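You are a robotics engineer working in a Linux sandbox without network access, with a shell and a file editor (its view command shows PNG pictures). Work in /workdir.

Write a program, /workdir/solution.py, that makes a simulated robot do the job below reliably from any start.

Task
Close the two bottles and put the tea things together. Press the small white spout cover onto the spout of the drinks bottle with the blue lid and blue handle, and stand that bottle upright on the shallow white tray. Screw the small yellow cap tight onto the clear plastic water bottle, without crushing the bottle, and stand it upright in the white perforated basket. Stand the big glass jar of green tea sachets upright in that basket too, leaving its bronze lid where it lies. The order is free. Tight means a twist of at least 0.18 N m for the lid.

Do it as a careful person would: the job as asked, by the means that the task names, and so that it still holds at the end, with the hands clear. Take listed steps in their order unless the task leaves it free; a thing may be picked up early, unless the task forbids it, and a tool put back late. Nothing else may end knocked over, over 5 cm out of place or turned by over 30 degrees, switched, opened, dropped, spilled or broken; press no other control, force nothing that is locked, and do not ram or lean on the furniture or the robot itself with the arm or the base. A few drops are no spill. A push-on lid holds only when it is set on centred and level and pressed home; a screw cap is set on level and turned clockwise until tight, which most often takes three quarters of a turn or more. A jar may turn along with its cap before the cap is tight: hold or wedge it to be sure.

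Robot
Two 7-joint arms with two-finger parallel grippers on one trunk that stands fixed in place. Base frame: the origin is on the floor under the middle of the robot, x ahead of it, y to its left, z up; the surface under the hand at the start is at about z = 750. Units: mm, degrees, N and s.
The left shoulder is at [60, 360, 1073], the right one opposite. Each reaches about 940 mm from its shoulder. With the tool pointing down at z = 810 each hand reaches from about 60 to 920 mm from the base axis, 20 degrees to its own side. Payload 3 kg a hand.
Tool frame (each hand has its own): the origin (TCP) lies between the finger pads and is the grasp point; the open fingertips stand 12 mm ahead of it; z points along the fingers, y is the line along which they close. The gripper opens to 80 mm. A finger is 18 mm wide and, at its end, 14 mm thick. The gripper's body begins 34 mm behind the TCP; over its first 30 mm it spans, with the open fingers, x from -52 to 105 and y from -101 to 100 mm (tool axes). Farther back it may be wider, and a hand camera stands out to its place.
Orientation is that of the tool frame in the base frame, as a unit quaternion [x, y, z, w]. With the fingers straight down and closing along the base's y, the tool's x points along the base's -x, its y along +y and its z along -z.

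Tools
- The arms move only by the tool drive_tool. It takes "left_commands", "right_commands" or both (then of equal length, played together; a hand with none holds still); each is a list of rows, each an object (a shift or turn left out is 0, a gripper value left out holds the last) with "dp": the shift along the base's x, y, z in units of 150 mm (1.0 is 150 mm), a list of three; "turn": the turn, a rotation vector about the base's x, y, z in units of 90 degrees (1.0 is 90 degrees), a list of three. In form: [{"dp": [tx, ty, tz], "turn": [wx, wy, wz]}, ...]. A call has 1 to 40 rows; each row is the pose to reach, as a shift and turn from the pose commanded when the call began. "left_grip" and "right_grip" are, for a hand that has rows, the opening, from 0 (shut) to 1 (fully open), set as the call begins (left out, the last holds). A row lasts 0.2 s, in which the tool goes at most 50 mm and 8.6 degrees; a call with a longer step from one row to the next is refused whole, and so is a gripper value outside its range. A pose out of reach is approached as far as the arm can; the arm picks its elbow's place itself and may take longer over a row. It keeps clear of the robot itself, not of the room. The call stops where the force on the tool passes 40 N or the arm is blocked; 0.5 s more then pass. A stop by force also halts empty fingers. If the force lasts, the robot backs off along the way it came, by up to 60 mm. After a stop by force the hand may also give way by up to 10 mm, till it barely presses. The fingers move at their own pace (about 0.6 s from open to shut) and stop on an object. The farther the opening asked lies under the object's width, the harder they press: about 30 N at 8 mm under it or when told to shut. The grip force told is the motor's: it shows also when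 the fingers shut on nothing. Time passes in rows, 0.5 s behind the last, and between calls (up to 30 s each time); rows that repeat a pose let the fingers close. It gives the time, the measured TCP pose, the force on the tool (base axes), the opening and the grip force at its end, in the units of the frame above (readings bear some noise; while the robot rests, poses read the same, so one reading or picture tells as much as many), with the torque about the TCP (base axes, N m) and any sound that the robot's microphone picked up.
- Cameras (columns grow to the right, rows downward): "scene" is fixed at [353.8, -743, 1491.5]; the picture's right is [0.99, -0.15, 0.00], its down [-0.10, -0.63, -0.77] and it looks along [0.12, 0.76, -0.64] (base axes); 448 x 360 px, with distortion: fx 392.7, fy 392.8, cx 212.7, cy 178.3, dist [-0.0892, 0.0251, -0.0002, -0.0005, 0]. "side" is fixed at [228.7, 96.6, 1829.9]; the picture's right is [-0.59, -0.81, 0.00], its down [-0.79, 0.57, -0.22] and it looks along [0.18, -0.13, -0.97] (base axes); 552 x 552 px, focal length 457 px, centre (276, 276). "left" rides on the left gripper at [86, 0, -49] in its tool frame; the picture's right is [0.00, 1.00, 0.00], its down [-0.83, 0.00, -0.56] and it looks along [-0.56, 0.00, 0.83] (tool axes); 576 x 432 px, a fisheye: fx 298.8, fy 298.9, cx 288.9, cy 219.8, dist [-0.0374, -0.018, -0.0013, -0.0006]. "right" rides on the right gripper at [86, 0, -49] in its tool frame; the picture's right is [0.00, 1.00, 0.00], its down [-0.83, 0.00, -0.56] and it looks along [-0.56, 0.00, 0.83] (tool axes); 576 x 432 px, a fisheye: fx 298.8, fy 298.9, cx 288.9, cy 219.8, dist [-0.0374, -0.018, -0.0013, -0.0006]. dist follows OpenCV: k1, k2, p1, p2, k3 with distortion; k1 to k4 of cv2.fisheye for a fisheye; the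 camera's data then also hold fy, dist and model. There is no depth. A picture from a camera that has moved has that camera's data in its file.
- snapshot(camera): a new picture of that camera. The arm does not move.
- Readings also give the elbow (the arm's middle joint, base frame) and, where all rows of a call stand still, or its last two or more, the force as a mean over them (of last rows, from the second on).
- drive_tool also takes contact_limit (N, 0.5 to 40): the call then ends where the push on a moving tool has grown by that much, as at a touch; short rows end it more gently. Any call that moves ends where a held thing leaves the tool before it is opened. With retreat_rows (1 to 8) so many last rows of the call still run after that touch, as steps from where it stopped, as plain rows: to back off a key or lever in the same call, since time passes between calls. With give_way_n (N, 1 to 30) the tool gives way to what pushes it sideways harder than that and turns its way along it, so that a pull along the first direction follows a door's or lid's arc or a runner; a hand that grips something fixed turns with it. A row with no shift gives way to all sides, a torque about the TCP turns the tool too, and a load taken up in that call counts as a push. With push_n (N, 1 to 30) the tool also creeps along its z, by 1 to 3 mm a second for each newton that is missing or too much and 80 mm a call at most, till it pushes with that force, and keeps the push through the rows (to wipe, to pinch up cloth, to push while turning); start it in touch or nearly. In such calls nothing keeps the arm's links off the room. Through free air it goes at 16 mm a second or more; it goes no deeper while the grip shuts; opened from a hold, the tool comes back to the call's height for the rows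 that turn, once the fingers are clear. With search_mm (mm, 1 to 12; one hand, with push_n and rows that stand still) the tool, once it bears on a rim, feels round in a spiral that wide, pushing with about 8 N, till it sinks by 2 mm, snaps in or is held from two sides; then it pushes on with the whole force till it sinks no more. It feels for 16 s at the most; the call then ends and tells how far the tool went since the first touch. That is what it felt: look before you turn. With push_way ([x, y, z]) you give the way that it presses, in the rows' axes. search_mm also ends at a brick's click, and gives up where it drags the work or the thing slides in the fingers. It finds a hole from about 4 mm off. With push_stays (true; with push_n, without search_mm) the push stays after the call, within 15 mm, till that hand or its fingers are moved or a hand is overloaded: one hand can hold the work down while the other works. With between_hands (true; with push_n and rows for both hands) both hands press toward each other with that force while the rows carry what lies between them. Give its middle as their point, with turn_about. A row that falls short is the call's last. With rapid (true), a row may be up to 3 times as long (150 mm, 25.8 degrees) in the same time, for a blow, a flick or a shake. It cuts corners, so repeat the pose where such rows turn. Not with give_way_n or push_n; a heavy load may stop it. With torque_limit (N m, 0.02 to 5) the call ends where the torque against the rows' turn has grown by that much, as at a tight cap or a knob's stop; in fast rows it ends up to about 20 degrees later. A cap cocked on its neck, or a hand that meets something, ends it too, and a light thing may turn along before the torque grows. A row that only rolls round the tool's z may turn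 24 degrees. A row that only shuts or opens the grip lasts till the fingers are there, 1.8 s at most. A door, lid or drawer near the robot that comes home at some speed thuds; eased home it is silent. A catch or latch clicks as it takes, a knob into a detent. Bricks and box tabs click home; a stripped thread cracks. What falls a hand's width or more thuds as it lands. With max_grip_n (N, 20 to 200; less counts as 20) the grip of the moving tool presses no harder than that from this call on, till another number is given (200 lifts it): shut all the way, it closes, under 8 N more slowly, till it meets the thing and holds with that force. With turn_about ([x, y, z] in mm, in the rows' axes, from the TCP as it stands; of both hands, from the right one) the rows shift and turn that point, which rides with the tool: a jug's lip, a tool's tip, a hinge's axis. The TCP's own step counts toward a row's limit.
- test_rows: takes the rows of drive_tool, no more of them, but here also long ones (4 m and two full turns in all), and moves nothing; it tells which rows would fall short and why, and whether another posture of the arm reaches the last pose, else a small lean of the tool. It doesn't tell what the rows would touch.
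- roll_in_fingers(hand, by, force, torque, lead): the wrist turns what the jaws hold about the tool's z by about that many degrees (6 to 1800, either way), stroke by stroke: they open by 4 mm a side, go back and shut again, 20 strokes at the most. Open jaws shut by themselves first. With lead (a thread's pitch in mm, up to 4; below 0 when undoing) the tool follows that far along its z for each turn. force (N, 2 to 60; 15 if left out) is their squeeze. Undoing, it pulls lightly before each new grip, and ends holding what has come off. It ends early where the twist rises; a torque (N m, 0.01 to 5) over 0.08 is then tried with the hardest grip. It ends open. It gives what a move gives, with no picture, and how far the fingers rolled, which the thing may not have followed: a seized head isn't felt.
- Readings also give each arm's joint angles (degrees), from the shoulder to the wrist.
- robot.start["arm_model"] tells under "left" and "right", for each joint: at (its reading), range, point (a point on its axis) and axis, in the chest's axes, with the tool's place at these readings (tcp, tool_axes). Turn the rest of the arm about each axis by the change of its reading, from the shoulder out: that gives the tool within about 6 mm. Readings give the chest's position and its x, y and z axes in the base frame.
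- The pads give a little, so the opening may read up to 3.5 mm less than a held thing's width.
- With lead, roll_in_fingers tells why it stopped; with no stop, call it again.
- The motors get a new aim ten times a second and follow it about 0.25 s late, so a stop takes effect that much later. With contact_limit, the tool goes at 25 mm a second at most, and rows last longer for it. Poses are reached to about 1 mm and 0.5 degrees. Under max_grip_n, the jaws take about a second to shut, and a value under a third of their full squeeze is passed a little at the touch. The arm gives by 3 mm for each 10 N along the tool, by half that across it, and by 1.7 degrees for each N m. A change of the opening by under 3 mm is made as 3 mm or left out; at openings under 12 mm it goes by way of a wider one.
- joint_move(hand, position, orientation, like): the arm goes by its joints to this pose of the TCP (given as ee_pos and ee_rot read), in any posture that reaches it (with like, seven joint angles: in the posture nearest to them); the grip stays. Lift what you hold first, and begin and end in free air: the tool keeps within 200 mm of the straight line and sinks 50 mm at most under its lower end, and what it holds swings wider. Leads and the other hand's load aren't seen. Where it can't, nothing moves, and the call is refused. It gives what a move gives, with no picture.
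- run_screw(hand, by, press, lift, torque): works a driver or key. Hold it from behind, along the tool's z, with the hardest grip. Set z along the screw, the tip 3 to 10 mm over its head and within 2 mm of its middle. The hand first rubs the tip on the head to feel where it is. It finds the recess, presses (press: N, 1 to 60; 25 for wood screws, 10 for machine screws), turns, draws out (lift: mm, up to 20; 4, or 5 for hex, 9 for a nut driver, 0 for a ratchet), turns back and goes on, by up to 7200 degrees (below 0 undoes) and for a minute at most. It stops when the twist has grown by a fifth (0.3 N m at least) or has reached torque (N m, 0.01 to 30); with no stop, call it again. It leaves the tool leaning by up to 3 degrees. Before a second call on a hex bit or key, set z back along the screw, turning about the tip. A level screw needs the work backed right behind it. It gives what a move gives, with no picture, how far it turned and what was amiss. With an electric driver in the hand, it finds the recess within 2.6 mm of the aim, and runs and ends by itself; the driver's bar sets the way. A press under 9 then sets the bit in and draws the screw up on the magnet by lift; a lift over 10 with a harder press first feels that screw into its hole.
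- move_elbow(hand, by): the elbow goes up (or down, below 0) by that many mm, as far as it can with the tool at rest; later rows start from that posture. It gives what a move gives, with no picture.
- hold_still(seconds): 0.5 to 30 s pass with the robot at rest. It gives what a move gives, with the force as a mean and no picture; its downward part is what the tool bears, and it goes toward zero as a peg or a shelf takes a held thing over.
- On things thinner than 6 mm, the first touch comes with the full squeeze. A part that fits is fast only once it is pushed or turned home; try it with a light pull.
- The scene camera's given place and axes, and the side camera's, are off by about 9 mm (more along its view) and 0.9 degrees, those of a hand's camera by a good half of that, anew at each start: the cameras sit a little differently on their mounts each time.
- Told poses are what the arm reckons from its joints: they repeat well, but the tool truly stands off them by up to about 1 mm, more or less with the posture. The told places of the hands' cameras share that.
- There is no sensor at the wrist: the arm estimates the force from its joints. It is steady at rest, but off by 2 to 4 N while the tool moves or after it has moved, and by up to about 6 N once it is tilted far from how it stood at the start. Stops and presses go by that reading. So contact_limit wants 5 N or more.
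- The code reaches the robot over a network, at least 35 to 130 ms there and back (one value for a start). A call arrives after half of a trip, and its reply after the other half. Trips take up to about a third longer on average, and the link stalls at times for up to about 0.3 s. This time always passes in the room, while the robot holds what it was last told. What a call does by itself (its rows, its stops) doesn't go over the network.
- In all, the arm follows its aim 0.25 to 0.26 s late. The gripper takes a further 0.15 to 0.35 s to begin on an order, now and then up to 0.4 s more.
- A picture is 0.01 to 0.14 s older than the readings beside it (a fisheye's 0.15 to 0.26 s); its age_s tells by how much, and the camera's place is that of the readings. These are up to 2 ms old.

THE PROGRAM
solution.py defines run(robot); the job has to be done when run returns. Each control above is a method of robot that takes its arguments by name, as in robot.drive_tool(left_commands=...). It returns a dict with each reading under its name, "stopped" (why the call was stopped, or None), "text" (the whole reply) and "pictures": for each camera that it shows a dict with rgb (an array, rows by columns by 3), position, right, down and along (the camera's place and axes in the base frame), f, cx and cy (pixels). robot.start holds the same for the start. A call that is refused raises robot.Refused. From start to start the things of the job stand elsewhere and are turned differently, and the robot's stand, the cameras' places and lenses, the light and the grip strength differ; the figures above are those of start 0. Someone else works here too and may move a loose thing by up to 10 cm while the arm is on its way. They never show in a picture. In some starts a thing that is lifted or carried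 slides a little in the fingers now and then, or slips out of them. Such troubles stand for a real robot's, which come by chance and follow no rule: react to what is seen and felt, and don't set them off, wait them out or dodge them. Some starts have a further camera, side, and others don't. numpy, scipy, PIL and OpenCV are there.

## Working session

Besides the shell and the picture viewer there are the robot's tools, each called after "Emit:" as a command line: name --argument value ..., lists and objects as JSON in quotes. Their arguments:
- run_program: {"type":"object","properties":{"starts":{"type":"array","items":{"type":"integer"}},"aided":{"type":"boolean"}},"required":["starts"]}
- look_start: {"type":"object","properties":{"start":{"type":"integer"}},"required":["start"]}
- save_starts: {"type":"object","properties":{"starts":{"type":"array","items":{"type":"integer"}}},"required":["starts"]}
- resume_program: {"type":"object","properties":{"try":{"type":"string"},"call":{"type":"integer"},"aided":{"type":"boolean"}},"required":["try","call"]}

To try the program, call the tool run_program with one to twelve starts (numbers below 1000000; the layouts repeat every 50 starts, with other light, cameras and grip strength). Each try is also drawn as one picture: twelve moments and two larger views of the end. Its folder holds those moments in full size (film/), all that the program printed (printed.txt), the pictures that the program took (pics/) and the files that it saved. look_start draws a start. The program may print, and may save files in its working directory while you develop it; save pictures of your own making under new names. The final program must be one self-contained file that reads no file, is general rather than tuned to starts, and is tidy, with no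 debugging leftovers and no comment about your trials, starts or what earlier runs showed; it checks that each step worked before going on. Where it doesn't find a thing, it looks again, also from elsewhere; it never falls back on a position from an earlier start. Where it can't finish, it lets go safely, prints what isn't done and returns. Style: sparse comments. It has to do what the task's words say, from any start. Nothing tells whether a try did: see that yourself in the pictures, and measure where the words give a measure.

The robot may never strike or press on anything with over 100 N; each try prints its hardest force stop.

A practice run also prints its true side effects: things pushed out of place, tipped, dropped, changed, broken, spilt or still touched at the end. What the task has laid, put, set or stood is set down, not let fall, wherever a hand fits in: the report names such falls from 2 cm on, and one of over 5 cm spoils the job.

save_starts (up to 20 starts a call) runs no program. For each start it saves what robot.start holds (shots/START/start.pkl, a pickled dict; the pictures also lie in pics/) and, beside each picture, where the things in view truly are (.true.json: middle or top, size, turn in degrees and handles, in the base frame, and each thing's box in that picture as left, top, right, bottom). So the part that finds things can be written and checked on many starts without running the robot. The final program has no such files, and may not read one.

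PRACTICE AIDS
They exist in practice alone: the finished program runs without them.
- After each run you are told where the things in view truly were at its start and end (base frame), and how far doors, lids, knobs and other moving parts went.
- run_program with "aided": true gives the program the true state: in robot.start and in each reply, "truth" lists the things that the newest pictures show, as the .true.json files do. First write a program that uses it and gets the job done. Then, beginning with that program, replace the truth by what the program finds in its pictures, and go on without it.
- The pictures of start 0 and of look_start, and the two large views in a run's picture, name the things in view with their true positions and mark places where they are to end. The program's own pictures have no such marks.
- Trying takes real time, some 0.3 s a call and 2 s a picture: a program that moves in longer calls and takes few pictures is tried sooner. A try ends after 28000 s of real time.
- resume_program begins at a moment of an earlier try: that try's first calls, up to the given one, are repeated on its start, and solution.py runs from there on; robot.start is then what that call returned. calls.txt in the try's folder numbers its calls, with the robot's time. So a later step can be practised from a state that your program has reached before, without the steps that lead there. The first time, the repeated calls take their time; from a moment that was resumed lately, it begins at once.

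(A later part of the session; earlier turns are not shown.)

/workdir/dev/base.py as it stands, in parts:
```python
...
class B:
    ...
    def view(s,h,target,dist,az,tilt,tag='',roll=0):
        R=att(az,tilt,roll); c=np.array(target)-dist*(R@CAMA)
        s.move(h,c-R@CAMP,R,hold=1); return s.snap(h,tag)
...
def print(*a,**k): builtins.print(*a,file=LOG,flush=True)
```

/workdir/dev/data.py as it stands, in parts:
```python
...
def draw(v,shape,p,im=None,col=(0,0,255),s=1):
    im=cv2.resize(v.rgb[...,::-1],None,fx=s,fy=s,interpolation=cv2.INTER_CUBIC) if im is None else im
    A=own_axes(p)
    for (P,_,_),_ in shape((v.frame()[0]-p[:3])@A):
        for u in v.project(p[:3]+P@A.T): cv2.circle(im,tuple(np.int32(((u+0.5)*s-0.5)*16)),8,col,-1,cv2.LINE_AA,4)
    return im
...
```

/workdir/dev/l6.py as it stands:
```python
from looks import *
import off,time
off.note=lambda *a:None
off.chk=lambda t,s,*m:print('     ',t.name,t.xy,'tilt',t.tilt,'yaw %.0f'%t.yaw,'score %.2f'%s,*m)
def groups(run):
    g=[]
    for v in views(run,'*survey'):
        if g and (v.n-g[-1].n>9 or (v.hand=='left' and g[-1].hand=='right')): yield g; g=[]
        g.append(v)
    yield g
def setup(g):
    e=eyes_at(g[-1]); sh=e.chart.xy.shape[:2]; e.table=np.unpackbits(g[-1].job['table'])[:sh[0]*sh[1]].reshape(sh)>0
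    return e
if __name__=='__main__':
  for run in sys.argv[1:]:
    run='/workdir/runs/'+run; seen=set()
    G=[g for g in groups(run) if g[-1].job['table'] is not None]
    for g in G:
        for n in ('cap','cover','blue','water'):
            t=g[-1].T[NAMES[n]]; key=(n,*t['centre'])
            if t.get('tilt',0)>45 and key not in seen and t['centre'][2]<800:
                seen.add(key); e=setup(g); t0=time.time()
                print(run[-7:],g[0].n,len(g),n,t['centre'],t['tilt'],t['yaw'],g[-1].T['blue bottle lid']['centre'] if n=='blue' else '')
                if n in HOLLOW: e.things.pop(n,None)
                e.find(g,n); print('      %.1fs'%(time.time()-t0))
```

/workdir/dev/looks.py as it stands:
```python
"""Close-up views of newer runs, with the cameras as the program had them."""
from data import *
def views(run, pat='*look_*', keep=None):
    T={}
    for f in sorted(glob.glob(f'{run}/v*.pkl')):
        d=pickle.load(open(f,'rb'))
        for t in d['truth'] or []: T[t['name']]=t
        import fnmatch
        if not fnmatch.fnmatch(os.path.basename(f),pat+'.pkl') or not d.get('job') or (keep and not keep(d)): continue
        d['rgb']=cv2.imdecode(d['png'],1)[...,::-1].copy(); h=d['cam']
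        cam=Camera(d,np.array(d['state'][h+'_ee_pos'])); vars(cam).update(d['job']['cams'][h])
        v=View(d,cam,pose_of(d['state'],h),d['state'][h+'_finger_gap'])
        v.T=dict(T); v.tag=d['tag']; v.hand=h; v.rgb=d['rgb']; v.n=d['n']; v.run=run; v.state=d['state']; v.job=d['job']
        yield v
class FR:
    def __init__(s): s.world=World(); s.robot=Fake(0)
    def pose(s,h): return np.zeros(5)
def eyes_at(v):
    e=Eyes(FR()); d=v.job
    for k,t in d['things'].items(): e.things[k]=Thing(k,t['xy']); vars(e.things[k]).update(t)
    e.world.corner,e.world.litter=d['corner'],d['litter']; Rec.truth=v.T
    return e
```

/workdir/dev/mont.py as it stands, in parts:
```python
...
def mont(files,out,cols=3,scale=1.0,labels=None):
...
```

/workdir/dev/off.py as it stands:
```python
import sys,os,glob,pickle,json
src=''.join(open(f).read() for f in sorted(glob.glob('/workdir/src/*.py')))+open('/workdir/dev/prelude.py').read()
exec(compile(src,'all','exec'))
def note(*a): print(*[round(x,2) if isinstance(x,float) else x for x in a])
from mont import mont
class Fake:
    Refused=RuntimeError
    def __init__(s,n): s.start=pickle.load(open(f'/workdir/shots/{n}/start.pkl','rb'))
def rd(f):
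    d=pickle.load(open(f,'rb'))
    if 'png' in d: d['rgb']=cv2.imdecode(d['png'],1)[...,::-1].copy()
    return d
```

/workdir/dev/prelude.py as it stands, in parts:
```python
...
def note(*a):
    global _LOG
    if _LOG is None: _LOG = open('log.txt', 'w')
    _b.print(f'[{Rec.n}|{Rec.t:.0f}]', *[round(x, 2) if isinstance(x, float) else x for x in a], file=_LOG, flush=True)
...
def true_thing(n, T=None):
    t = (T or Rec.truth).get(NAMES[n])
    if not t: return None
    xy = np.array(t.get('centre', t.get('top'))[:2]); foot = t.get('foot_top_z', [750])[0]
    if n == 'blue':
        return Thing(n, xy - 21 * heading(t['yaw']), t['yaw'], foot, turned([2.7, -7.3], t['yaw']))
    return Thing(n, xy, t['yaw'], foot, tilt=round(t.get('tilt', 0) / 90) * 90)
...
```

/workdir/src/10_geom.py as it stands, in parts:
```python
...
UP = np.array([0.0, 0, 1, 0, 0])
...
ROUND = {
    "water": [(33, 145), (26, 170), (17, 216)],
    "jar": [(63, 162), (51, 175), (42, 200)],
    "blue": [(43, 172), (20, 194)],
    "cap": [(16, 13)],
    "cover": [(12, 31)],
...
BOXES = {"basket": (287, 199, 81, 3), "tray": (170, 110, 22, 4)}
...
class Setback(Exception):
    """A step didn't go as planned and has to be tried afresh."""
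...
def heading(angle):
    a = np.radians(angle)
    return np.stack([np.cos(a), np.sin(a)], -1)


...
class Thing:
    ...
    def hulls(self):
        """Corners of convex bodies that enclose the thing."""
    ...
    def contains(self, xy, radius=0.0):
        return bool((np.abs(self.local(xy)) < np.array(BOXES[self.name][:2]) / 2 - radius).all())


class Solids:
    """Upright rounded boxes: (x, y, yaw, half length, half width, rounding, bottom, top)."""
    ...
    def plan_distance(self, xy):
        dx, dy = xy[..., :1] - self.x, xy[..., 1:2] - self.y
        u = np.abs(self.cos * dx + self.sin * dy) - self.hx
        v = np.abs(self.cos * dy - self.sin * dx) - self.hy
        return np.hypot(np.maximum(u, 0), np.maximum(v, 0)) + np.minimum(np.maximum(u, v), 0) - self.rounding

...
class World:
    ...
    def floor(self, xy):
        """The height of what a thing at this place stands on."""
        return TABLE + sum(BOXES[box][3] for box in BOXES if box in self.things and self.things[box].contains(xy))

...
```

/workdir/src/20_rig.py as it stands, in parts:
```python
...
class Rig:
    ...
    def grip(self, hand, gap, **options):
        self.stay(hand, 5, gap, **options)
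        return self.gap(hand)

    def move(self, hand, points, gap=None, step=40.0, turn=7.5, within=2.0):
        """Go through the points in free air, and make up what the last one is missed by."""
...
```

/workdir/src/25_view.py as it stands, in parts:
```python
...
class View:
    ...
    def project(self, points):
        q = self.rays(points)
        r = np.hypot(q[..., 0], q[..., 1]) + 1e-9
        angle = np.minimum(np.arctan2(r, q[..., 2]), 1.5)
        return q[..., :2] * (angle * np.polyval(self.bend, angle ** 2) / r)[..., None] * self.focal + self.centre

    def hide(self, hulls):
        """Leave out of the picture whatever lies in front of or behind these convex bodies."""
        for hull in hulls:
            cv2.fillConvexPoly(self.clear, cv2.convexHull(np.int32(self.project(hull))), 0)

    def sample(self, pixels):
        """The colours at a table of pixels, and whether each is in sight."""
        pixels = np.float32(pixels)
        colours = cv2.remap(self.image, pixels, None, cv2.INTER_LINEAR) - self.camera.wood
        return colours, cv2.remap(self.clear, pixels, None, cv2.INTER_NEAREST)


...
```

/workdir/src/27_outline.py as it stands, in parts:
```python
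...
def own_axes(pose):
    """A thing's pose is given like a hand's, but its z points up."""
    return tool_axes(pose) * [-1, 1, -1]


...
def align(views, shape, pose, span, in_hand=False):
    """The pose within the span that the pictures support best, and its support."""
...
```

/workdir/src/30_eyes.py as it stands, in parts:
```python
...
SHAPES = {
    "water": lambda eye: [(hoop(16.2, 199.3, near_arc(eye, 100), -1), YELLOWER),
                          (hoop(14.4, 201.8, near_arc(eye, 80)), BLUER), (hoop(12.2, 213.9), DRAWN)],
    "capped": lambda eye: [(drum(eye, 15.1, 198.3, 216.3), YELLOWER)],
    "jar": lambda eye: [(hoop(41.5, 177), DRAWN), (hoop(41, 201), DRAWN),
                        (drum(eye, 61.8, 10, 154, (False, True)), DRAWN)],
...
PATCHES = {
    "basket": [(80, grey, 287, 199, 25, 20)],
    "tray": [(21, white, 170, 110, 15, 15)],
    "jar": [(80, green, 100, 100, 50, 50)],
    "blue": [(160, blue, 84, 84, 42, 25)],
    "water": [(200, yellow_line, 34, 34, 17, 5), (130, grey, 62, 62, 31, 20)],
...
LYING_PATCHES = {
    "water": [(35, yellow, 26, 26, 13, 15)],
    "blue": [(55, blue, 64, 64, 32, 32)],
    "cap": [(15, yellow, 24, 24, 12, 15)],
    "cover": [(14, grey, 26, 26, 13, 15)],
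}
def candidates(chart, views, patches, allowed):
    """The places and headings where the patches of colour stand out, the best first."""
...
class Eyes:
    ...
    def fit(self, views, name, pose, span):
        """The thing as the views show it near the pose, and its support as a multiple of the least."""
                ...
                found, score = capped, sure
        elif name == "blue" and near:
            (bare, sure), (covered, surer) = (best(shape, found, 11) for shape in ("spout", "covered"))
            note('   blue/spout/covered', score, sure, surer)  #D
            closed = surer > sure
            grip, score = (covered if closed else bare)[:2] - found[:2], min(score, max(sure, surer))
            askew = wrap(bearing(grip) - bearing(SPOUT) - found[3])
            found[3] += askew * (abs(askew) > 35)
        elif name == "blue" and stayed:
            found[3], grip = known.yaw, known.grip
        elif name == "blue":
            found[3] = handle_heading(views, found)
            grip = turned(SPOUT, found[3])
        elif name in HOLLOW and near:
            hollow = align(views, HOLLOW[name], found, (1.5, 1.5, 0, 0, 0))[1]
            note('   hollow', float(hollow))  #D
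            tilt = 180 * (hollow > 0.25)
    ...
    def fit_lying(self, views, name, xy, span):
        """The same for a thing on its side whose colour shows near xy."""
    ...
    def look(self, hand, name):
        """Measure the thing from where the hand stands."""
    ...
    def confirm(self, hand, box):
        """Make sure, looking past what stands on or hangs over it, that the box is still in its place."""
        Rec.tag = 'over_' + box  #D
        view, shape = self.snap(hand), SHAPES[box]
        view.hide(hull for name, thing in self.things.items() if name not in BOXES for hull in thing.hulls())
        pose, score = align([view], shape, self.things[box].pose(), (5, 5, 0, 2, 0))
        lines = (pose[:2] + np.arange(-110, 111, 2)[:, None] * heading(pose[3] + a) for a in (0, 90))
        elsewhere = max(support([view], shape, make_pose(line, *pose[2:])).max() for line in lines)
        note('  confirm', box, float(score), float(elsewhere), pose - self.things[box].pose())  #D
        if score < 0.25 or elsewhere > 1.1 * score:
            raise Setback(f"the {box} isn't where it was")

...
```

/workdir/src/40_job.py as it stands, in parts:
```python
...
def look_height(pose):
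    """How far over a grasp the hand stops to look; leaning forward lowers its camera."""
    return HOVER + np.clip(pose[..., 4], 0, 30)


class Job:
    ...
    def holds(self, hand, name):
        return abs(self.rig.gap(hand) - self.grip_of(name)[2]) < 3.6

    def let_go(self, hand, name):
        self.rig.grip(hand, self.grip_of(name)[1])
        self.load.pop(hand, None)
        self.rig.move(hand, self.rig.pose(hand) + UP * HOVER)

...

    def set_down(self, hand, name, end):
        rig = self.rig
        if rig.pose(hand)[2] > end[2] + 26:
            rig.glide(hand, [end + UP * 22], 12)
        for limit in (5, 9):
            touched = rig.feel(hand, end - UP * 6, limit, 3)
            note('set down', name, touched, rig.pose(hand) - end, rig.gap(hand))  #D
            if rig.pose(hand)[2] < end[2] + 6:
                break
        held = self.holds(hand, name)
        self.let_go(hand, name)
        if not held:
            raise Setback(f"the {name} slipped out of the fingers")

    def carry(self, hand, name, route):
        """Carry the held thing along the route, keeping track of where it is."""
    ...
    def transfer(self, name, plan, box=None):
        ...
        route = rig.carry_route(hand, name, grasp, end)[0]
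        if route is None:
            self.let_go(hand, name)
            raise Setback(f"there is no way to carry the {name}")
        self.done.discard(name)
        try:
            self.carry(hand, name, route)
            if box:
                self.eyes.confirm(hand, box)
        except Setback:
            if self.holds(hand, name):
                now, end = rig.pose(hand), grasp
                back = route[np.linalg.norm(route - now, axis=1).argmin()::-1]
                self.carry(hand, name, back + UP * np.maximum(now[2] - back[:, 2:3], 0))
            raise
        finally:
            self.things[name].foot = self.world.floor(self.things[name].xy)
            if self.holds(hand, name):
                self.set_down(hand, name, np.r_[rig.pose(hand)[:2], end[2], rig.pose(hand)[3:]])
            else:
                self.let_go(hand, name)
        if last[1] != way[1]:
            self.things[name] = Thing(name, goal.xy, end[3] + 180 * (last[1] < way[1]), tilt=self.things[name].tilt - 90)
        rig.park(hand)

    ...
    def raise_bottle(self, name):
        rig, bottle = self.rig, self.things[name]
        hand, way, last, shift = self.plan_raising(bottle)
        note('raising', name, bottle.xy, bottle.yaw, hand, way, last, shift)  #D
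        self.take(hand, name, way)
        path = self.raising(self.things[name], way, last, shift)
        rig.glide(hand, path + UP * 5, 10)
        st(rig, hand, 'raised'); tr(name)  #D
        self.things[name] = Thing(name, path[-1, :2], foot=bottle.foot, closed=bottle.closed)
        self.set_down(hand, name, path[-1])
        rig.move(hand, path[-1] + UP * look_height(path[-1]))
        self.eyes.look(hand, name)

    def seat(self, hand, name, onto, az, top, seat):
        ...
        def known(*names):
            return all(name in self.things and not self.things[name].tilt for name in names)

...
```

```bash
cd /workdir && for s in 56 62 68; do echo == $s; grep -E "STEP|TOPP|rais|SETBACK|see (cover|blue|water)|confirm|transfer|set down|MOVED|STOP|LOST|T (blue|water)|HEARD" runs/026_start$s/log.txt | grep -v "STOP the twist" | sed 's/ L \[.*//; s/~~.*//' | cut -c1-170 | awk '{ if ($0 ~ /see /) { if ($0 ~ /TILT/) print } else print }' | awk '/TOPP/{f=1} f' | grep -v "MOVED blue bottle lid" | head -48; done
```

```text
== 56
[138|351] TOPPLED water [407.3 192.8] 120
[138|351] SETBACK toppled on purpose File "solution.py", line 1832, in toppling
[161|400] STEP stand the water bottle in the basket
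[161|400] transfer water right [45.  0.  0.] [45.  0.  0.] [494.4  30.9] [ 479.  -489.1]
[169|425]   confirm basket 0.59 0.59 [-0.8  2.2  0.   0.   0. ]
[171|430] set down water True [ 0.4 -0.1  0.   0.   0. ] 30.8
[172|432] MOVED lid [479.0, -490.0, 964.0] -> [476.0, -485.0, 963.0] yaw -13.0 -13.0 tilt 0
[193|478]   see water [ 875.4 -232.6] closed TILT 90 yaw 91 score 0.58 [ 0.  -0.2 -0.  -0.1 -0.1 -0.3  0.1  0.6  0.5  0.6] [399.4 252.4] 
[206|520] STEP stand the drinks bottle on the tray
[214|540] HEARD ['heard: thud']
[214|540]     T blue [680.0, -144.0, 782.0] yaw 4.0 tilt 88 [713.0, 851.0]
[214|540] TOPPLED blue [555.8 -82.2] 120
[214|540] SETBACK toppled on purpose File "solution.py", line 1832, in toppling
[234|582]   see water [ 932.5 -236.5] closed TILT 90 yaw 262 score 0.49 [ 0.  -0.1 -0.1 -0.1  0.   0.2 -0.   0.5  0.5  0.5] [456.5 248.5] 
[234|582]   see blue [655.5 -38.7]  TILT 90 yaw 94 score 1.77 [-0.1  0.  -0.2  0.1 -0.3 -0.2  0.   1.8  0.6  1.8] [ -6.8 113.9] 89.8
[250|634] STEP stand up the fallen blue
[250|634] raising blue [655.5 -38.7] 93.75 right [ 90 -45   0] 45 30
[252|642]   see blue [655.5 -36.6]  TILT 90 yaw 93 score 1.94 [ -6.8 116. ] 89.4
[257|657] MOVED white spout cover [640.0, -10.0, 765.0] -> [635.0, 9.0, 765.0] yaw -90.0 -80.0 tilt 0
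[257|657] raised right [656.7 -66.5 943.9  93.7  44.7] F [-2.0, 1.0, -5.6] M [0.14, -0.13, -0.25] gap 10.2 gf 33.0 q [-32  43  58 110  15  35 -92] 
[257|657]     T blue [670.0, -41.0, 839.0] yaw 30.0 tilt 10 [748.0, 930.0]
[258|658] set down blue True [-0.5  0.4  4.7  0.2 -0.3] 10.0
[262|662] SETBACK the blue isn't where it was 
[285|711]   see water [ 887.3 -248.1] closed TILT 90 yaw 87 score 0.64 [ 0.  -0.1 -0.  -0.1 -0.1 -0.1 -0.   0.5  0.5  0.6] [411.3 236.9] 
[285|711]   see cover [ 637.8 -450.7]  TILT 90 yaw 33 score 1.16 [0.2 0.7 0.7 1.  0.9 0.2 0.1 1.2 1.  0.8] [   3.8 -462.7] 
[298|756] STEP stand up the fallen cover
[298|756] SETBACK the cover can't be carried there now 
[317|800]   see water [ 876.3 -228.4] closed TILT 90 yaw 91 score 0.5 [ 0.  -0.  -0.1 -0.1 -0.   0.1 -0.3  0.5  0.5  0.5] [400.3 256.6] 
[317|800]   see cover [ 638.1 -454.3]  TILT 90 yaw 12 score 1.43 [1.4 0.6 0.6 1.  0.2 0.9 0.2 1.2 0.8 1. ] [   4.1 -466.3] 
[330|843] STEP stand up the fallen cover
[330|843] SETBACK the cover can't be carried there now 
[349|885]   see water [ 886.7 -246.7] closed TILT 90 yaw 88 score 0.65 [ 0.  -0.1 -0.  -0.2 -0.1  0.  -0.   0.5  0.5  0.6] [410.7 238.3] 
[349|885]   see cover [ 638.1 -453.6]  TILT 90 yaw 12 score 1.43 [1.4 0.9 0.7 0.9 0.6 0.1 0.3 1.2 0.9 0.8] [   4.1 -465.6] 
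[359|923] STEP stand the drinks bottle on the tray
[359|923] transfer blue left [-30.   0.   0.] [-30.   0.   0.] [656.  -40.3] [569.7 253.1]
[365|941] MOVED white spout cover [634.0, 12.0, 765.0] -> [569.0, 143.0, 765.0] yaw -79.0 -82.0 tilt 0
[366|941]   confirm tray 0.38 0.38 [-1.2  0.9  0.   0.   0. ]
[368|946] set down blue True [ 0.2 -0.3 -0.5  0.   0. ] 10.9
[393|1004]   see water [ 887.4 -246.4] closed TILT 90 yaw 87 score 0.57 [ 0.  -0.1 -0.1 -0.2  0.1  0.4 -0.   0.5  0.5  0.6] [411.4 238.6] 
[403|1037] STEP press the cover onto the spout
[403|1037] transfer cover right [90. 10.  0.] [90. 10.  0.] [568.3 143.4] [560.   67.5]
[412|1060] set down cover True [ 0.6 -1.   0.2 -0.1  0. ] 22.8
[445|1114] HEARD ['heard: snap']
[472|1168]   see water [ 877.3 -212.9] closed TILT 90 yaw 92 score 0.49 [ 0.  -0.1 -0.   0.1 -0.2  0.1  0.   0.5  0.5  0.4] [401.3 272.1] 
== 62
[132|351] TOPPLED water [586.5  48.2] -60
[132|351] SETBACK toppled on purpose File "solution.py", line 1832, in toppling
[152|394] STEP stand the water bottle in the basket
[152|394] transfer water right [45.  0.  0.] [45.  0.  0.] [494.1 200.3] [ 452.1 -289.2]
[161|420]   confirm basket 0.57 0.57 [-0.7  1.1  0.   0.2  0. ]
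[163|425] set down water True [0.6 0.1 0.5 0.  0. ] 30.6
[185|468] STEP stand the drinks bottle on the tray
[194|490]     T blue [736.0, -150.0, 831.0] yaw 124.0 tilt 0 [750.0, 912.0]
[194|490] TOPPLED blue [643.6   5.9] 120
[194|490] SETBACK toppled on purpose File "solution.py", line 1832, in toppling
[214|538] STEP stand the drinks bottle on the tray
[214|538] transfer blue left [-30.  30.   0.] [-30.  30.   0.] [ 747.8 -167.7] [533.1 404. ]
[222|563]   confirm tray 0.14 0.14 [-2.   0.1  0.   1.8  0. ]
[226|576] set down blue True [ 0.  -0.4  0.8  0.1 -0.1] 11.0
[228|580] SETBACK the tray isn't where it was 
[251|636] STEP stand the drinks bottle on the tray
[251|636] transfer blue left [-60.  30.   0.] [-60.  30.   0.] [ 748.1 -169.2] [532.7 403.7]
[259|661]   confirm tray 0.0 0.0 [13.2  0.9  0.  -3.8  0. ]
[263|675] set down blue True [ 0.4  0.1  0.4 -0.   0. ] 10.8
[265|678] SETBACK the tray isn't where it was 
[282|719] STEP stand the drinks bottle on the tray
[282|719] transfer blue left [-30.  30.   0.] [-30.  30.   0.] [ 748.5 -169. ] [532.5 404.6]
[288|736] STOP stopped in row 8 (left hand): the held thing left the tool; the commanded pose is now the measured one
[288|736] LOST left [711.5 -96.2 954.9 -29.8  30.3] F [0.7, -0.9, 1.4] M [0.11, 0.09, 0.03] gap 0.0 gf 18.0 q [  3  48  40  85 -55  32  37] stopped in row 8 (left hand): 
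[289|736]     T blue [719.0, -123.0, 831.0] yaw 124.0 tilt 0 [750.0, 912.0]
[291|739] SETBACK the blue didn't arrive: stopped in row 8 (left hand): the held thing left the tool; the commanded pose is now the measured one 
[314|795] STEP stand the drinks bottle on the tray
[314|795] transfer blue left [-30.  20.   0.] [-30.  20.   0.] [ 730.1 -139.8] [532.7 404.5]
[324|820]   confirm tray 0.22 0.23 [-1.9  0.4  0.  -0.4  0. ]
[328|834] set down blue True [-0.2 -0.3  0.7 -0.   0. ] 11.0
[330|837] SETBACK the tray isn't where it was 
[353|883] STEP stand the drinks bottle on the tray
[353|883] transfer blue left [-60.  20.   0.] [-60.  20.   0.] [ 731.4 -141.3] [532.5 404. ]
[361|908]   confirm tray 0.0 0.0 [13.2  0.8  0.  -3.8  0. ]
[365|921] set down blue True [ 0.5 -0.5 -0.4  0.   0. ] 11.0
[367|924] SETBACK the tray isn't where it was 
[384|963] STEP stand the drinks bottle on the tray
[384|963] transfer blue left [ 0. 20.  0.] [-30.  20.   0.] [ 732.7 -142.9] [532.9 404.2]
[392|989]   confirm tray 0.24 0.25 [ 2.  -3.4  0.  -0.6  0. ]
[396|1002] set down blue True [0.4 0.4 0.3 0.3 0.2] 11.0
[398|1006] SETBACK the tray isn't where it was 
== 68
[135|347] TOPPLED water [698.6  31.6] 30
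[135|347] SETBACK toppled on purpose File "solution.py", line 1832, in toppling
[159|400] STEP stand the water bottle in the basket
[159|400] transfer water right [ 30. -20.   0.] [ 30. -20.   0.] [540.3 -59.1] [ 365.6 -374.6]
[166|421]   confirm basket 0.58 0.58 [-0.2  2.8  0.   0.4  0. ]
[168|426] set down water True [-0.5  0.6  0.   0.2 -0. ] 30.8
[190|472] STEP stand the drinks bottle on the tray
[200|494]     T blue [703.0, -220.0, 829.0] yaw -20.0 tilt 31 [722.0, 937.0]
[200|494] TOPPLED blue [709.4  36.5] 75
[200|494] SETBACK toppled on purpose File "solution.py", line 1832, in toppling
[220|539]   see blue [ 748.2 -401.7]  TILT 90 yaw 294 score 1.55 [-0.4 -0.1 -0.2  0.  -0.1 -0.2 -0.2  0.7  1.5  1.5] [ 42.2 -92.9] -88.6
[220|539] STEP stand up the fallen blue
[220|539] SETBACK there is no room to raise the blue 
[236|580]   see blue [ 747.4 -402.1]  TILT 90 yaw 294 score 1.8 [1.8] [ 41.4 -93.2] -88.9
[236|580] STEP stand up the fallen blue
[236|580] SETBACK there is no room to raise the blue 
[255|629]   see blue [ 747.8 -401.6]  TILT 90 yaw 294 score 1.87 [1.9] [ 41.7 -92.7] -88.6
[255|629] STEP stand up the fallen blue
[255|629] SETBACK there is no room to raise the blue 
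[274|675]   see blue [ 747.7 -402.5]  TILT 90 yaw 294 score 1.75 [1.7] [ 41.7 -93.6] -88.9
[274|675] STEP stand up the fallen blue
[274|675] SETBACK there is no room to raise the blue 
[293|721]   see blue [ 748.1 -401.8]  TILT 90 yaw 294 score 1.86 [1.9] [ 42.1 -92.9] -88.6
[293|721] STEP stand up the fallen blue
[293|721] SETBACK there is no room to raise the blue 
[312|766]   see blue [ 747.7 -401.4]  TILT 90 yaw 294 score 1.87 [1.9] [ 41.7 -92.6] -88.6
[312|766] STEP stand up the fallen blue
[312|766] SETBACK there is no room to raise the blue 
[331|810]   see blue [ 747.4 -400.7]  TILT 90 yaw 294 score 1.71 [1.7] [ 41.4 -91.8] -88.9
[331|810] STEP stand up the fallen blue
[331|810] SETBACK there is no room to raise the blue 
[353|860]   see blue [ 747.6 -401.6]  TILT 90 yaw 294 score 1.87 [1.9] [ 41.6 -92.7] -88.9
```

```bash
cd /workdir/dev && cat > v3.py <<'E'
from looks import *
ims=[]
for v in views('/workdir/runs/026_start62','*over_tray'):
    e=eyes_at(v); v.hide(hull for name, thing in e.things.items() if name not in BOXES for hull in thing.hulls())
    im=v.rgb[...,::-1].copy(); im[v.clear==0]//=2
    ims.append(draw(v,SHAPES['tray'],e.things['tray'].pose(),im))
mont(ims[:4],'/workdir/view/nb.png',2,0.9)
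E
python3 v3.py; cd ..; grep -h confirm runs/02[0-5]*/log.txt | awk '{print $3,$4,$5}' | sort | tr '\n' ';'
```

```text
basket 0.37 0.37;basket 0.4 0.4;basket 0.4 0.4;basket 0.45 0.45;basket 0.45 0.45;basket 0.45 0.45;basket 0.48 0.48;basket 0.48 0.48;basket 0.48 0.48;basket 0.49 0.49;basket 0.49 0.49;basket 0.49 0.5;basket 0.5 0.5;basket 0.5 0.5;basket 0.51 0.51;basket 0.51 0.51;basket 0.51 0.51;basket 0.52 0.52;basket 0.53 0.53;basket 0.53 0.53;basket 0.54 0.54;basket 0.54 0.54;basket 0.54 0.54;basket 0.54 0.54;basket 0.55 0.55;basket 0.56 0.56;basket 0.56 0.56;basket 0.56 0.56;basket 0.57 0.57;basket 0.57 0.57;basket 0.57 0.57;basket 0.58 0.58;basket 0.58 0.58;basket 0.59 0.59;basket 0.59 0.59;basket 0.6 0.6;basket 0.61 0.61;tray 0.26 0.26;tray 0.33 0.33;tray 0.36 0.36;tray 0.4 0.4;tray 0.4 0.4;tray 0.42 0.42;tray 0.42 0.42;tray 0.43 0.43;tray 0.43 0.43;tray 0.44 0.44;tray 0.46 0.45;tray 0.46 0.46;tray 0.46 0.46;tray 0.48 0.48;tray 0.48 0.48;tray 0.48 0.48;tray 0.49 0.49;
```

View /workdir/view/nb.png

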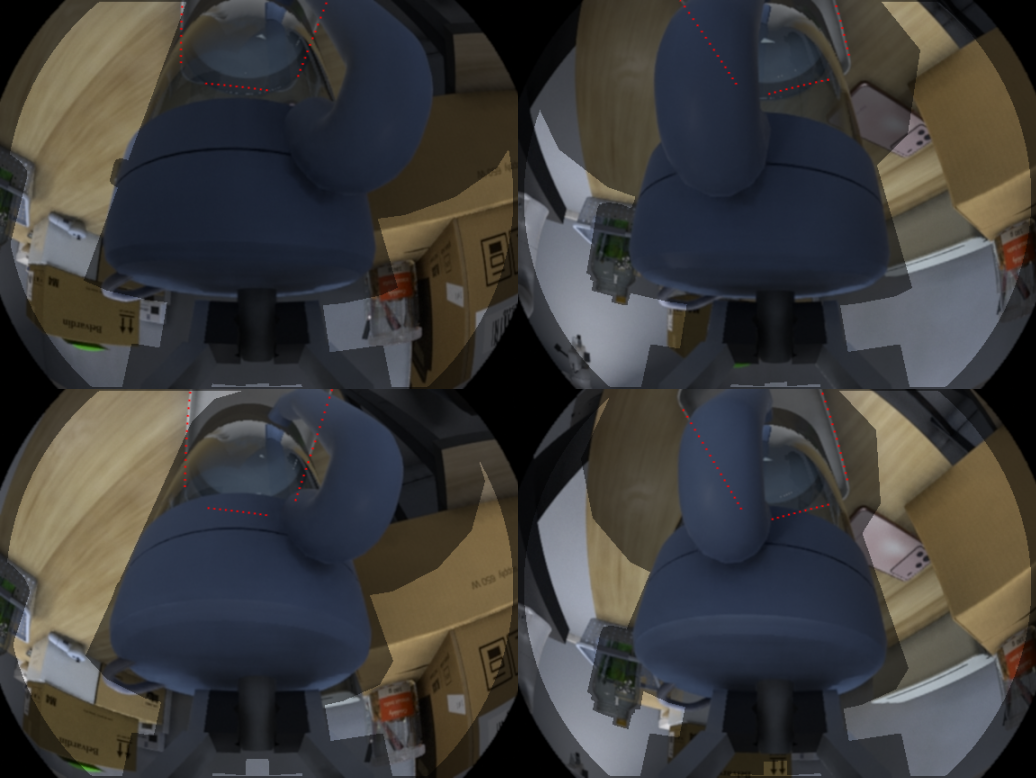

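```bash
cd /workdir/dev && cat > v4.py <<'E'
from looks import *
for run in sorted(glob.glob('/workdir/runs/02[0156]*_start*')):
  for v in views(run,'*over_tray'):
    e=eyes_at(v); v.hide(hull for name, thing in e.things.items() if name not in BOXES for hull in thing.hulls())
    p=e.things['tray'].pose(); P=SHAPES['tray'](None)[0][0][0]
    n=v.sample(v.project(p[:3]+P@own_axes(p).T)[None])[1].sum()
    s=align([v],SHAPES['tray'],p,(5,5,0,2,0))[1]
    wrong=[align([v],SHAPES['tray'],p+np.r_[d*heading(a),0,0,0],(5,5,0,2,0))[1] for d in (25,60) for a in range(0,360,60)]
    print(run[-7:],v.n,'lean %.0f'%v.pose[4],int(n),len(P),'%.2f %.2f'%(s,s*(n+8)/max(n,1)),np.sort(wrong)[-4:])
E
python3 v4.py
```

```text
start11 148 lean 0 17 56 0.42 0.61 [0.1  0.1  0.12 0.13]
start14 188 lean 0 33 56 0.43 0.54 [0.09 0.12 0.13 0.23]
start15 192 lean 0 17 56 0.33 0.48 [0.1  0.11 0.16 0.16]
start16 162 lean -0 23 56 0.48 0.64 [0.11 0.14 0.26 0.31]
_start9 178 lean -0 23 56 0.48 0.65 [0.08 0.2  0.24 0.28]
start10 188 lean -0 33 56 0.49 0.61 [0.1  0.1  0.21 0.23]
start11 163 lean -0 17 56 0.44 0.65 [0.11 0.13 0.13 0.15]
start12 164 lean 30 5 56 0.26 0.69 [0.06 0.08 0.09 0.24]
start13 165 lean -0 17 56 0.40 0.59 [0.09 0.17 0.19 0.21]
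start17 172 lean 10 32 56 0.46 0.57 [0.29 0.29 0.35 0.37]
start18 162 lean 0 32 56 0.46 0.57 [0.08 0.12 0.27 0.27]
start20 165 lean 0 27 56 0.36 0.46 [0.04 0.05 0.11 0.15]
start21 169 lean 0 33 56 0.46 0.57 [0.17 0.25 0.26 0.28]
start22 157 lean 0 28 56 0.40 0.51 [0.1  0.18 0.19 0.22]
start55 191 lean -0 23 56 0.42 0.57 [0.08 0.1  0.14 0.23]
start58 168 lean 10 36 56 0.48 0.59 [0.1  0.13 0.19 0.24]
start64 200 lean 0 29 56 0.43 0.55 [0.09 0.1  0.1  0.12]
start56 366 lean -0 32 56 0.38 0.48 [0.09 0.1  0.15 0.22]
start62 222 lean 30 2 56 0.14 0.70 [0.   0.   0.01 0.18]
start62 259 lean 30 0 56 0.00 0.00 [0.   0.   0.01 0.02]
start62 324 lean 20 6 56 0.22 0.52 [0.01 0.08 0.1  0.22]
start62 361 lean 20 0 56 0.00 0.00 [0.   0.   0.   0.02]
start62 392 lean 20 5 56 0.24 0.63 [0.06 0.08 0.1  0.24]
```

```bash
cd /workdir && python3 - <<'E'
p='src/40_job.py'; s=open(p).read()
def rep(a,b,n=1):
    global s
    assert s.count(a)==n,(a,s.count(a)); s=s.replace(a,b)
def cut(a,b,new=''):
    global s
    i=s.index(a); j=s.index(b,i); s=s[:i]+new+s[j:]
rep('''    def set_down(self, hand, name, end):
        rig = self.rig
''','''    def set_down(self, hand, name, end, slack=np.inf):
        """Lower the thing by feel and let go, unless it meets something higher up than the slack allows."""
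        rig = self.rig
''')
rep('''        held = self.holds(hand, name)
        self.let_go(hand, name)
''','''        held = self.holds(hand, name)
        if held and rig.pose(hand)[2] > end[2] + slack:
            raise Setback(f"something is in the way under the {name}")
        self.things[name].foot = self.world.floor(self.things[name].xy)
        self.let_go(hand, name)
''')
cut("                self.eyes.confirm(hand, box)\n        except","        if last[1] != way[1]:",'''                self.eyes.confirm(hand, box)
            self.set_down(hand, name, end, 13)
        except Setback:
            if self.holds(hand, name):
                back = route[np.linalg.norm(route - rig.pose(hand), axis=1).argmin()::-1]
                with suppress(Setback):
                    self.carry(hand, name, back + UP * np.maximum(rig.pose(hand)[2] - back[:, 2:3], 0))
                self.set_down(hand, name, np.r_[rig.pose(hand)[:2], grasp[2], rig.pose(hand)[3:]])
            elif hand in self.load:
                self.let_go(hand, name)
            raise
''')
rep('''        rig.move(hand, path[-1] + UP * look_height(path[-1]))
        self.eyes.look(hand, name)
''','')
open(p,'w').write(s)

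p='src/30_eyes.py'; s=open(p).read()
rep('''        elif name == "blue" and stayed:''','''        elif name == "blue" and stayed and known.grip.any():''')
rep('''        note('  confirm', box, float(score), float(elsewhere), pose - self.things[box].pose())  #D
        if score < 0.25 or elsewhere > 1.1 * score:
''','''        rim = pose[:3] + shape(None)[0][0][0] @ own_axes(pose).T
        seen = view.sample(view.project(rim)[None])[1].sum()
        note('  confirm', box, float(score), float(elsewhere), seen, pose - self.things[box].pose())  #D
        if score < 0.33 * (seen - 6) / (seen + 8) or elsewhere > max(1.1 * score, 0.25):
''')
open(p,'w').write(s)
E
cd dev; cat > l8.py <<'E'
"""Best false and true scores of the parts in all surveys."""
from l6 import *
off.chk=lambda *a:None
for run in sorted(glob.glob(f'/workdir/runs/{sys.argv[1]}_start*')):
    for g in groups(run):
        if g[-1].job['table'] is None or len(g)<6: continue
        g=g[:6] if len(g)<10 else g[:10]
        e=setup(g); L=Solids(e.world.litter); out=''
        for n in ('cap','cover'):
            u=true_thing(n,g[-1].T); e.things.pop(n,None)
            if u is None: continue
            for kind,C in (('up',[e.fit(g,n,p,10) for p in islice(candidates(e.chart,g,PATCHES[n],e.table),6)]),('ly',[e.fit_lying(g,n,p[:2],15) for p in islice(candidates(e.chart,g,LYING_PATCHES[n],e.table),3)])):
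                for t,s in C:
                    if s>0.9:
                        on=[k for k,o in e.things.items() if k!=n and (o.contains(t.xy,-15) if k in BOXES else np.linalg.norm(o.xy-t.xy)<ROUND[k][0][0]+10)]
                        right=np.linalg.norm(t.xy-u.xy)<15
                        if not right or (kind=='ly')!=(u.tilt==90): out+=f' {n}/{kind}:{s:.1f}'+('=self' if right else '@litter' if L.plan_distance(t.xy).min()<5 else '@'+on[0] if on else f'@{(t.xy-e.world.corner).round()}')
        print(run[-7:],g[0].n,out,flush=True)
E
export OMP_NUM_THREADS=1; timeout 500 python3 l8.py 026 > /tmp/a1 & timeout 500 python3 l8.py 020 > /tmp/a2; wait; cat /tmp/a1 /tmp/a2 | awk 'NF>2' | cut -c1-200
```

```text
start56 78  cover/ly:1.1=self cover/ly:0.9@tray
start56 110  cover/ly:1.2=self cover/ly:0.9@tray
start56 141  cover/ly:1.2=self cover/ly:1.0@tray
start56 176  cover/ly:1.2=self cover/ly:1.0@tray
start56 217  cover/up:1.0@litter cover/ly:1.1=self cover/ly:1.2@litter cover/ly:1.0@tray
start56 268  cover/up:1.0@litter cover/ly:1.2@litter cover/ly:1.0@tray
start56 300  cover/up:1.0@litter cover/ly:1.2@litter cover/ly:1.0@tray
start56 332  cover/up:0.9@litter cover/ly:1.2@litter cover/ly:0.9@tray
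start56 373  cover/up:1.0@litter cover/ly:1.2@litter cover/ly:1.0@litter
start56 452  cover/up:1.0@litter cover/ly:1.2@litter cover/ly:1.0@litter
start62 78  cover/up:1.0@litter cover/ly:1.1=self cover/ly:1.1@litter cover/ly:1.1@litter
start62 106  cover/up:1.1@litter cover/ly:1.1=self cover/ly:1.1@litter cover/ly:1.0@litter
start62 135  cover/up:1.0@litter cover/ly:1.0=self cover/ly:1.1@litter cover/ly:1.1@litter
start62 171  cover/up:1.0@litter cover/ly:1.1=self cover/ly:1.1@litter cover/ly:1.1@litter
start62 197  cover/up:1.0@litter cover/ly:1.1=self cover/ly:1.0@litter cover/ly:1.0@litter
start62 231  cover/up:1.0@litter cover/ly:1.1=self cover/ly:1.0@litter cover/ly:0.9@litter
start62 268  cover/up:1.0@litter cover/ly:1.1=self cover/ly:1.1@litter cover/ly:1.1@litter
start62 294  cover/up:1.0@litter cover/ly:1.2=self cover/ly:1.1@litter cover/ly:1.0@litter
start62 333  cover/up:1.0@litter cover/ly:1.1=self cover/ly:1.0@litter cover/ly:1.0@litter
start62 370  cover/up:1.0@litter cover/ly:1.1=self cover/ly:1.1@litter cover/ly:1.1@litter
start62 401  cover/up:1.0@litter cover/ly:1.1=self cover/ly:1.1@litter cover/ly:1.0@litter
start68 78  cover/ly:0.9=self cover/ly:1.0@tray
start68 111  cover/up:0.9@litter cover/ly:0.9=self cover/ly:1.0@litter
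start68 142  cover/up:1.0@litter cover/ly:1.0@litter
start68 173  cover/ly:1.1=self
start68 203  cover/ly:1.1=self cover/ly:1.0@litter
start68 222  cover/ly:1.0=self cover/ly:0.9@litter
start68 238  cover/ly:1.1=self cover/ly:0.9@tray
start68 257  cover/ly:1.1=self
start68 276  cover/ly:1.2=self cover/ly:1.0@litter
start68 295  cover/ly:1.2=self cover/ly:1.0@litter
start68 314  cover/up:1.0@litter cover/ly:1.2=self cover/ly:1.0@tray
start68 333  cover/ly:1.1=self cover/ly:1.0@trayTraceback (most recent call last):
  File "/workdir/dev/l8.py", line 17, in <module>
    if not right or (kind=='ly')!=(u.tilt==90): out+=f' {n}/{kind}:{s:.1f}'+('=self' if right else '@litter' if L.plan_distance(t.xy).min()<5 else '@'+on[0] if on else f'@{(t.xy-e.world.corner).round()}')
                                                                                                                ~~~~~~~~~~~~~~~~~~~~~~~~~^^
    return umr_minimum(a, axis, None, out, keepdims, initial, where)
ValueError: zero-size array to reduction operation minimum which has no identity
```

```bash
cd /workdir && python3 - <<'E'
import glob,re,collections,numpy as np
R=collections.defaultdict(list)
for f in glob.glob('runs/02[0156]*/log.txt'):
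    for l in open(f):
        m=re.search(r'see (\w+) \[[^\]]*\] (closed)? ?(TILT \d+)?.*?score (-?[\d.]+) (\[[^\]]*\]) ?(\[[^\]]*\])?',l)
        if not m: continue
        far=m.group(6) is not None
        err=np.hypot(*map(float,(m.group(6) or m.group(5)).strip('[]').split()[:2])) if len((m.group(6) or m.group(5)).strip('[]').split())==2 else 0
        if err<15: R[m.group(1),m.group(2) or '',m.group(3) or '','far' if far else 'near'].append(float(m.group(4)))
for k in sorted(R): print(k,len(R[k]),np.percentile(R[k],[0,3,10,50]).round(2))
E
```

```text
('basket', '', '', 'far') 206 [1.21 1.29 1.59 1.9 ]
('blue', '', '', 'far') 161 [1.31 1.62 1.83 2.44]
('blue', '', '', 'near') 92 [0.29 0.43 0.81 2.45]
('blue', 'closed', '', 'far') 31 [1.19 1.32 1.57 2.21]
('blue', 'closed', '', 'near') 25 [0.49 0.49 0.73 1.37]
('cap', '', '', 'far') 37 [2.1  2.14 2.24 2.39]
('cap', '', '', 'near') 51 [2.   2.01 2.05 2.14]
('cap', '', 'TILT 180', 'far') 18 [1.88 2.17 2.46 2.5 ]
('cap', '', 'TILT 180', 'near') 17 [1.52 1.55 1.7  1.87]
('cap', '', 'TILT 90', 'far') 17 [1.65 1.67 1.7  1.8 ]
('cap', '', 'TILT 90', 'near') 5 [2.08 2.08 2.08 2.1 ]
('cover', '', '', 'far') 168 [1.56 1.94 2.23 2.54]
('cover', '', '', 'near') 56 [1.22 1.4  1.97 2.58]
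('cover', '', 'TILT 180', 'far') 2 [2.69 2.69 2.7  2.72]
('cover', '', 'TILT 180', 'near') 6 [1.88 1.88 1.88 2.03]
('cover', '', 'TILT 90', 'far') 2 [2.62 2.63 2.65 2.78]
('cover', '', 'TILT 90', 'near') 5 [1.72 1.75 1.83 2.05]
('jar', '', '', 'far') 206 [1.48 1.64 1.76 2.33]
('jar', '', '', 'near') 38 [0.73 0.95 1.11 1.51]
('tray', '', '', 'far') 206 [1.03 1.11 1.74 2.37]
('water', '', '', 'far') 72 [1.27 1.47 1.98 3.01]
('water', '', '', 'near') 114 [1.04 1.67 1.86 2.26]
('water', 'closed', '', 'far') 134 [2.98 3.1  3.2  3.54]
('water', 'closed', '', 'near') 49 [1.72 1.78 1.84 2.04]
```

```bash
cd /workdir && grep -E "see (blue|jar|water|cover|tray)" runs/02[156]*/log.txt | python3 -c "
import sys,re
for l in sys.stdin:
    m=re.search(r'score (-?[\d.]+)',l)
    if 0.2<float(m.group(1))<1.35 and 'TILT 90' not in l: print(l[5:].replace('/log.txt','').strip()[:150])
" | head -50; grep -h "blue/spout" runs/02[156]*/log.txt | awk '{printf "%s/%s/%s ",$3,$4,$5}'
```

```text
021_start10:[233|568]   see blue [468. 162.] closed score 1.31 [0.1 0.9] 0.3
021_start12:[253|603]   see blue [535.3 403.7] closed score 1.07 [-1.8 -0. ] -1.0
021_start13:[95|244]   see jar [853.8  11.6]  score 1.33 [-1.2 -0.4]
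021_start17:[214|513]   see blue [489.1 306.2] closed score 1.28 [0.5 1.1] -0.5
021_start18:[225|526]   see blue [361.8 150.2] closed score 1.33 [ 1.3  0.7 -0.1  1.1 -0.2  0.9] [2.2 1.7] 2.1
021_start21:[193|472]   see blue [444.7  68.7]  score 1.31 [ 1.3  1.1  1.1  0.2 -0.1  0. ] [-0.   0.9] 1.0
021_start21:[235|553]   see blue [436.5  80.4] closed score 1.19 [ 1.2  0.1  1.   1.  -0.1 -0.1] [0.5 0.8] -0.0
021_start22:[204|483]   see blue [416.9 283.2] closed score 1.18 [-4.6 -0.2] -4.5
025_start55:[471|1110]   see blue [328.1 294. ] closed  score 1.34 [-0.3 -0.5] -1.7
025_start58:[189|457]   see tray [462.6 330. ]   score 1.08 [ 1.1  0.9  0.1 -0.   0.2  0.5  0. ] [ 0.6 -1. ] 0.9
025_start58:[221|536]   see tray [463.  331.2]   score 1.12 [ 1.1  0.9  0.  -0.1  0.2  0.   0.6] [1.  0.2] -0.2
025_start58:[246|591]   see tray [462.8 330.9]   score 1.11 [ 1.1  0.9  0.1 -0.   0.3  0.6  0.5] [ 0.8 -0.1] 0.2
025_start58:[283|666]   see tray [462.9 331.4]   score 1.11 [ 1.1  0.9  0.1 -0.   0.2  0.6  0. ] [0.9 0.4] 0.5
025_start58:[296|699]   see cover [704.7 112.5]   score 1.22 [-0.3 -1.5]
025_start58:[315|756]   see tray [463.2 330.8]   score 1.07 [ 1.1  0.9  0.1 -0.   0.2  0.6  0.5] [ 1.2 -0.2] 0.1
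025_start58:[337|814]   see tray [463.5 331.2]   score 1.07 [ 1.1  0.9  0.  -0.1  0.2  0.   0.5] [1.5 0.2] -0.7
025_start58:[356|858]   see tray [462.3 330.9]   score 1.1 [ 1.1  0.9  0.1 -0.   0.2  0.6 -0.3] [ 0.3 -0.1] 0.2
025_start58:[373|888]   see blue [460.1 330.5] closed  score 1.22 [1.2 0.3] 1.0
025_start58:[381|900]   see blue [460.7 331.1] closed  score 1.27 [0.4 1. ] 1.0
025_start58:[404|952]   see tray [463.7 331.1]   score 1.16 [ 1.2  1.   0.  -0.1  0.2  0.1  0.6] [1.7 0.1] -0.8
025_start58:[434|1021]   see tray [464.1 334.1]   score 1.03 [ 1.   0.9  0.  -0.   0.2  0.5 -0. ] [2.1 3.1] -1.2
025_start58:[464|1103]   see tray [463.3 330.8]   score 1.16 [ 1.2  1.   0.1 -0.   0.1  0.6  0.5] [ 1.3 -0.2] -0.3
025_start58:[500|1180]   see tray [463.6 333.1]   score 1.08 [ 1.1  0.9  0.  -0.1  0.2  0.5  0.5] [1.6 2.1] -1.6
026_start56:[262|662]   see blue [659.2 -46.7]   score 0.81 [-0.9  0.6] 87.4
026_start56:[440|1104]   see blue [569.1 253. ] closed  score 1.21 [0.7 1.5] -2.0
026_start68:[30|61]   see water [864.7 -67.3]   score 1.27 [ 1.3  0.   0.1 -0.1 -0.3 -0.2  0.3  0.1  0.3] [-1.3 -2.3]
2.91/2.71/0.4 2.63/2.63/0.42 2.37/2.16/0.09 2.28/0.56/1.31 3.05/2.83/0.45 2.79/2.79/0.44 2.48/2.06/0.22 2.71/0.68/2.66 2.61/2.3/0.17 2.92/2.63/0.49 2.62/2.33/0.22 2.42/2.7/0.5 2.07/2.14/0.24 1.96/0.52/1.07 2.74/2.66/0.43 2.41/2.71/0.36 2.08/1.99/0.25 2.47/0.68/2.39 2.7/2.77/0.44 2.67/2.62/0.4 2.45/2.08/0.2 2.35/0.47/1.28 2.41/2.74/0.42 2.64/2.59/0.28 2.0/2.18/0.17 2.43/0.56/2.33 2.76/2.78/0.45 -0.05/-0.1/-0.26 0.05/-0.12/-0.12 -0.04/-0.0/0.01 0.0/-0.09/-0.12 2.82/2.73/0.37 2.6/2.65/0.43 2.35/2.07/0.2 2.71/0.74/2.58 2.83/2.75/0.4 2.47/2.61/0.41 2.27/2.06/0.29 2.33/0.59/1.41 2.77/2.77/0.45 2.53/2.67/0.42 2.14/2.0/0.49 2.29/0.54/1.18 2.51/2.82/0.52 2.51/2.67/0.36 2.25/2.03/0.16 2.29/0.57/1.34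 2.33/0.57/1.46 2.63/2.81/0.44 2.53/2.48/0.33 2.54/2.34/0.07 2.12/0.46/1.22 2.3/0.51/1.27 2.61/2.82/0.42 2.79/2.81/0.45 2.49/2.22/0.23 2.61/0.72/2.01 2.73/0.67/2.3 2.79/2.49/0.4 0.81/1.36/0.23 3.01/2.66/0.45 2.79/2.71/0.5 2.62/2.19/0.11 2.49/0.53/1.21 2.57/0.61/1.37 2.65/2.54/0.43 3.0/2.56/0.17 2.9/2.68/0.16 2.66/2.58/0.19 2.65/2.68/0.17 2.68/2.66/0.35 2.37/2.66/0.36 2.56/2.62/0.39 
```

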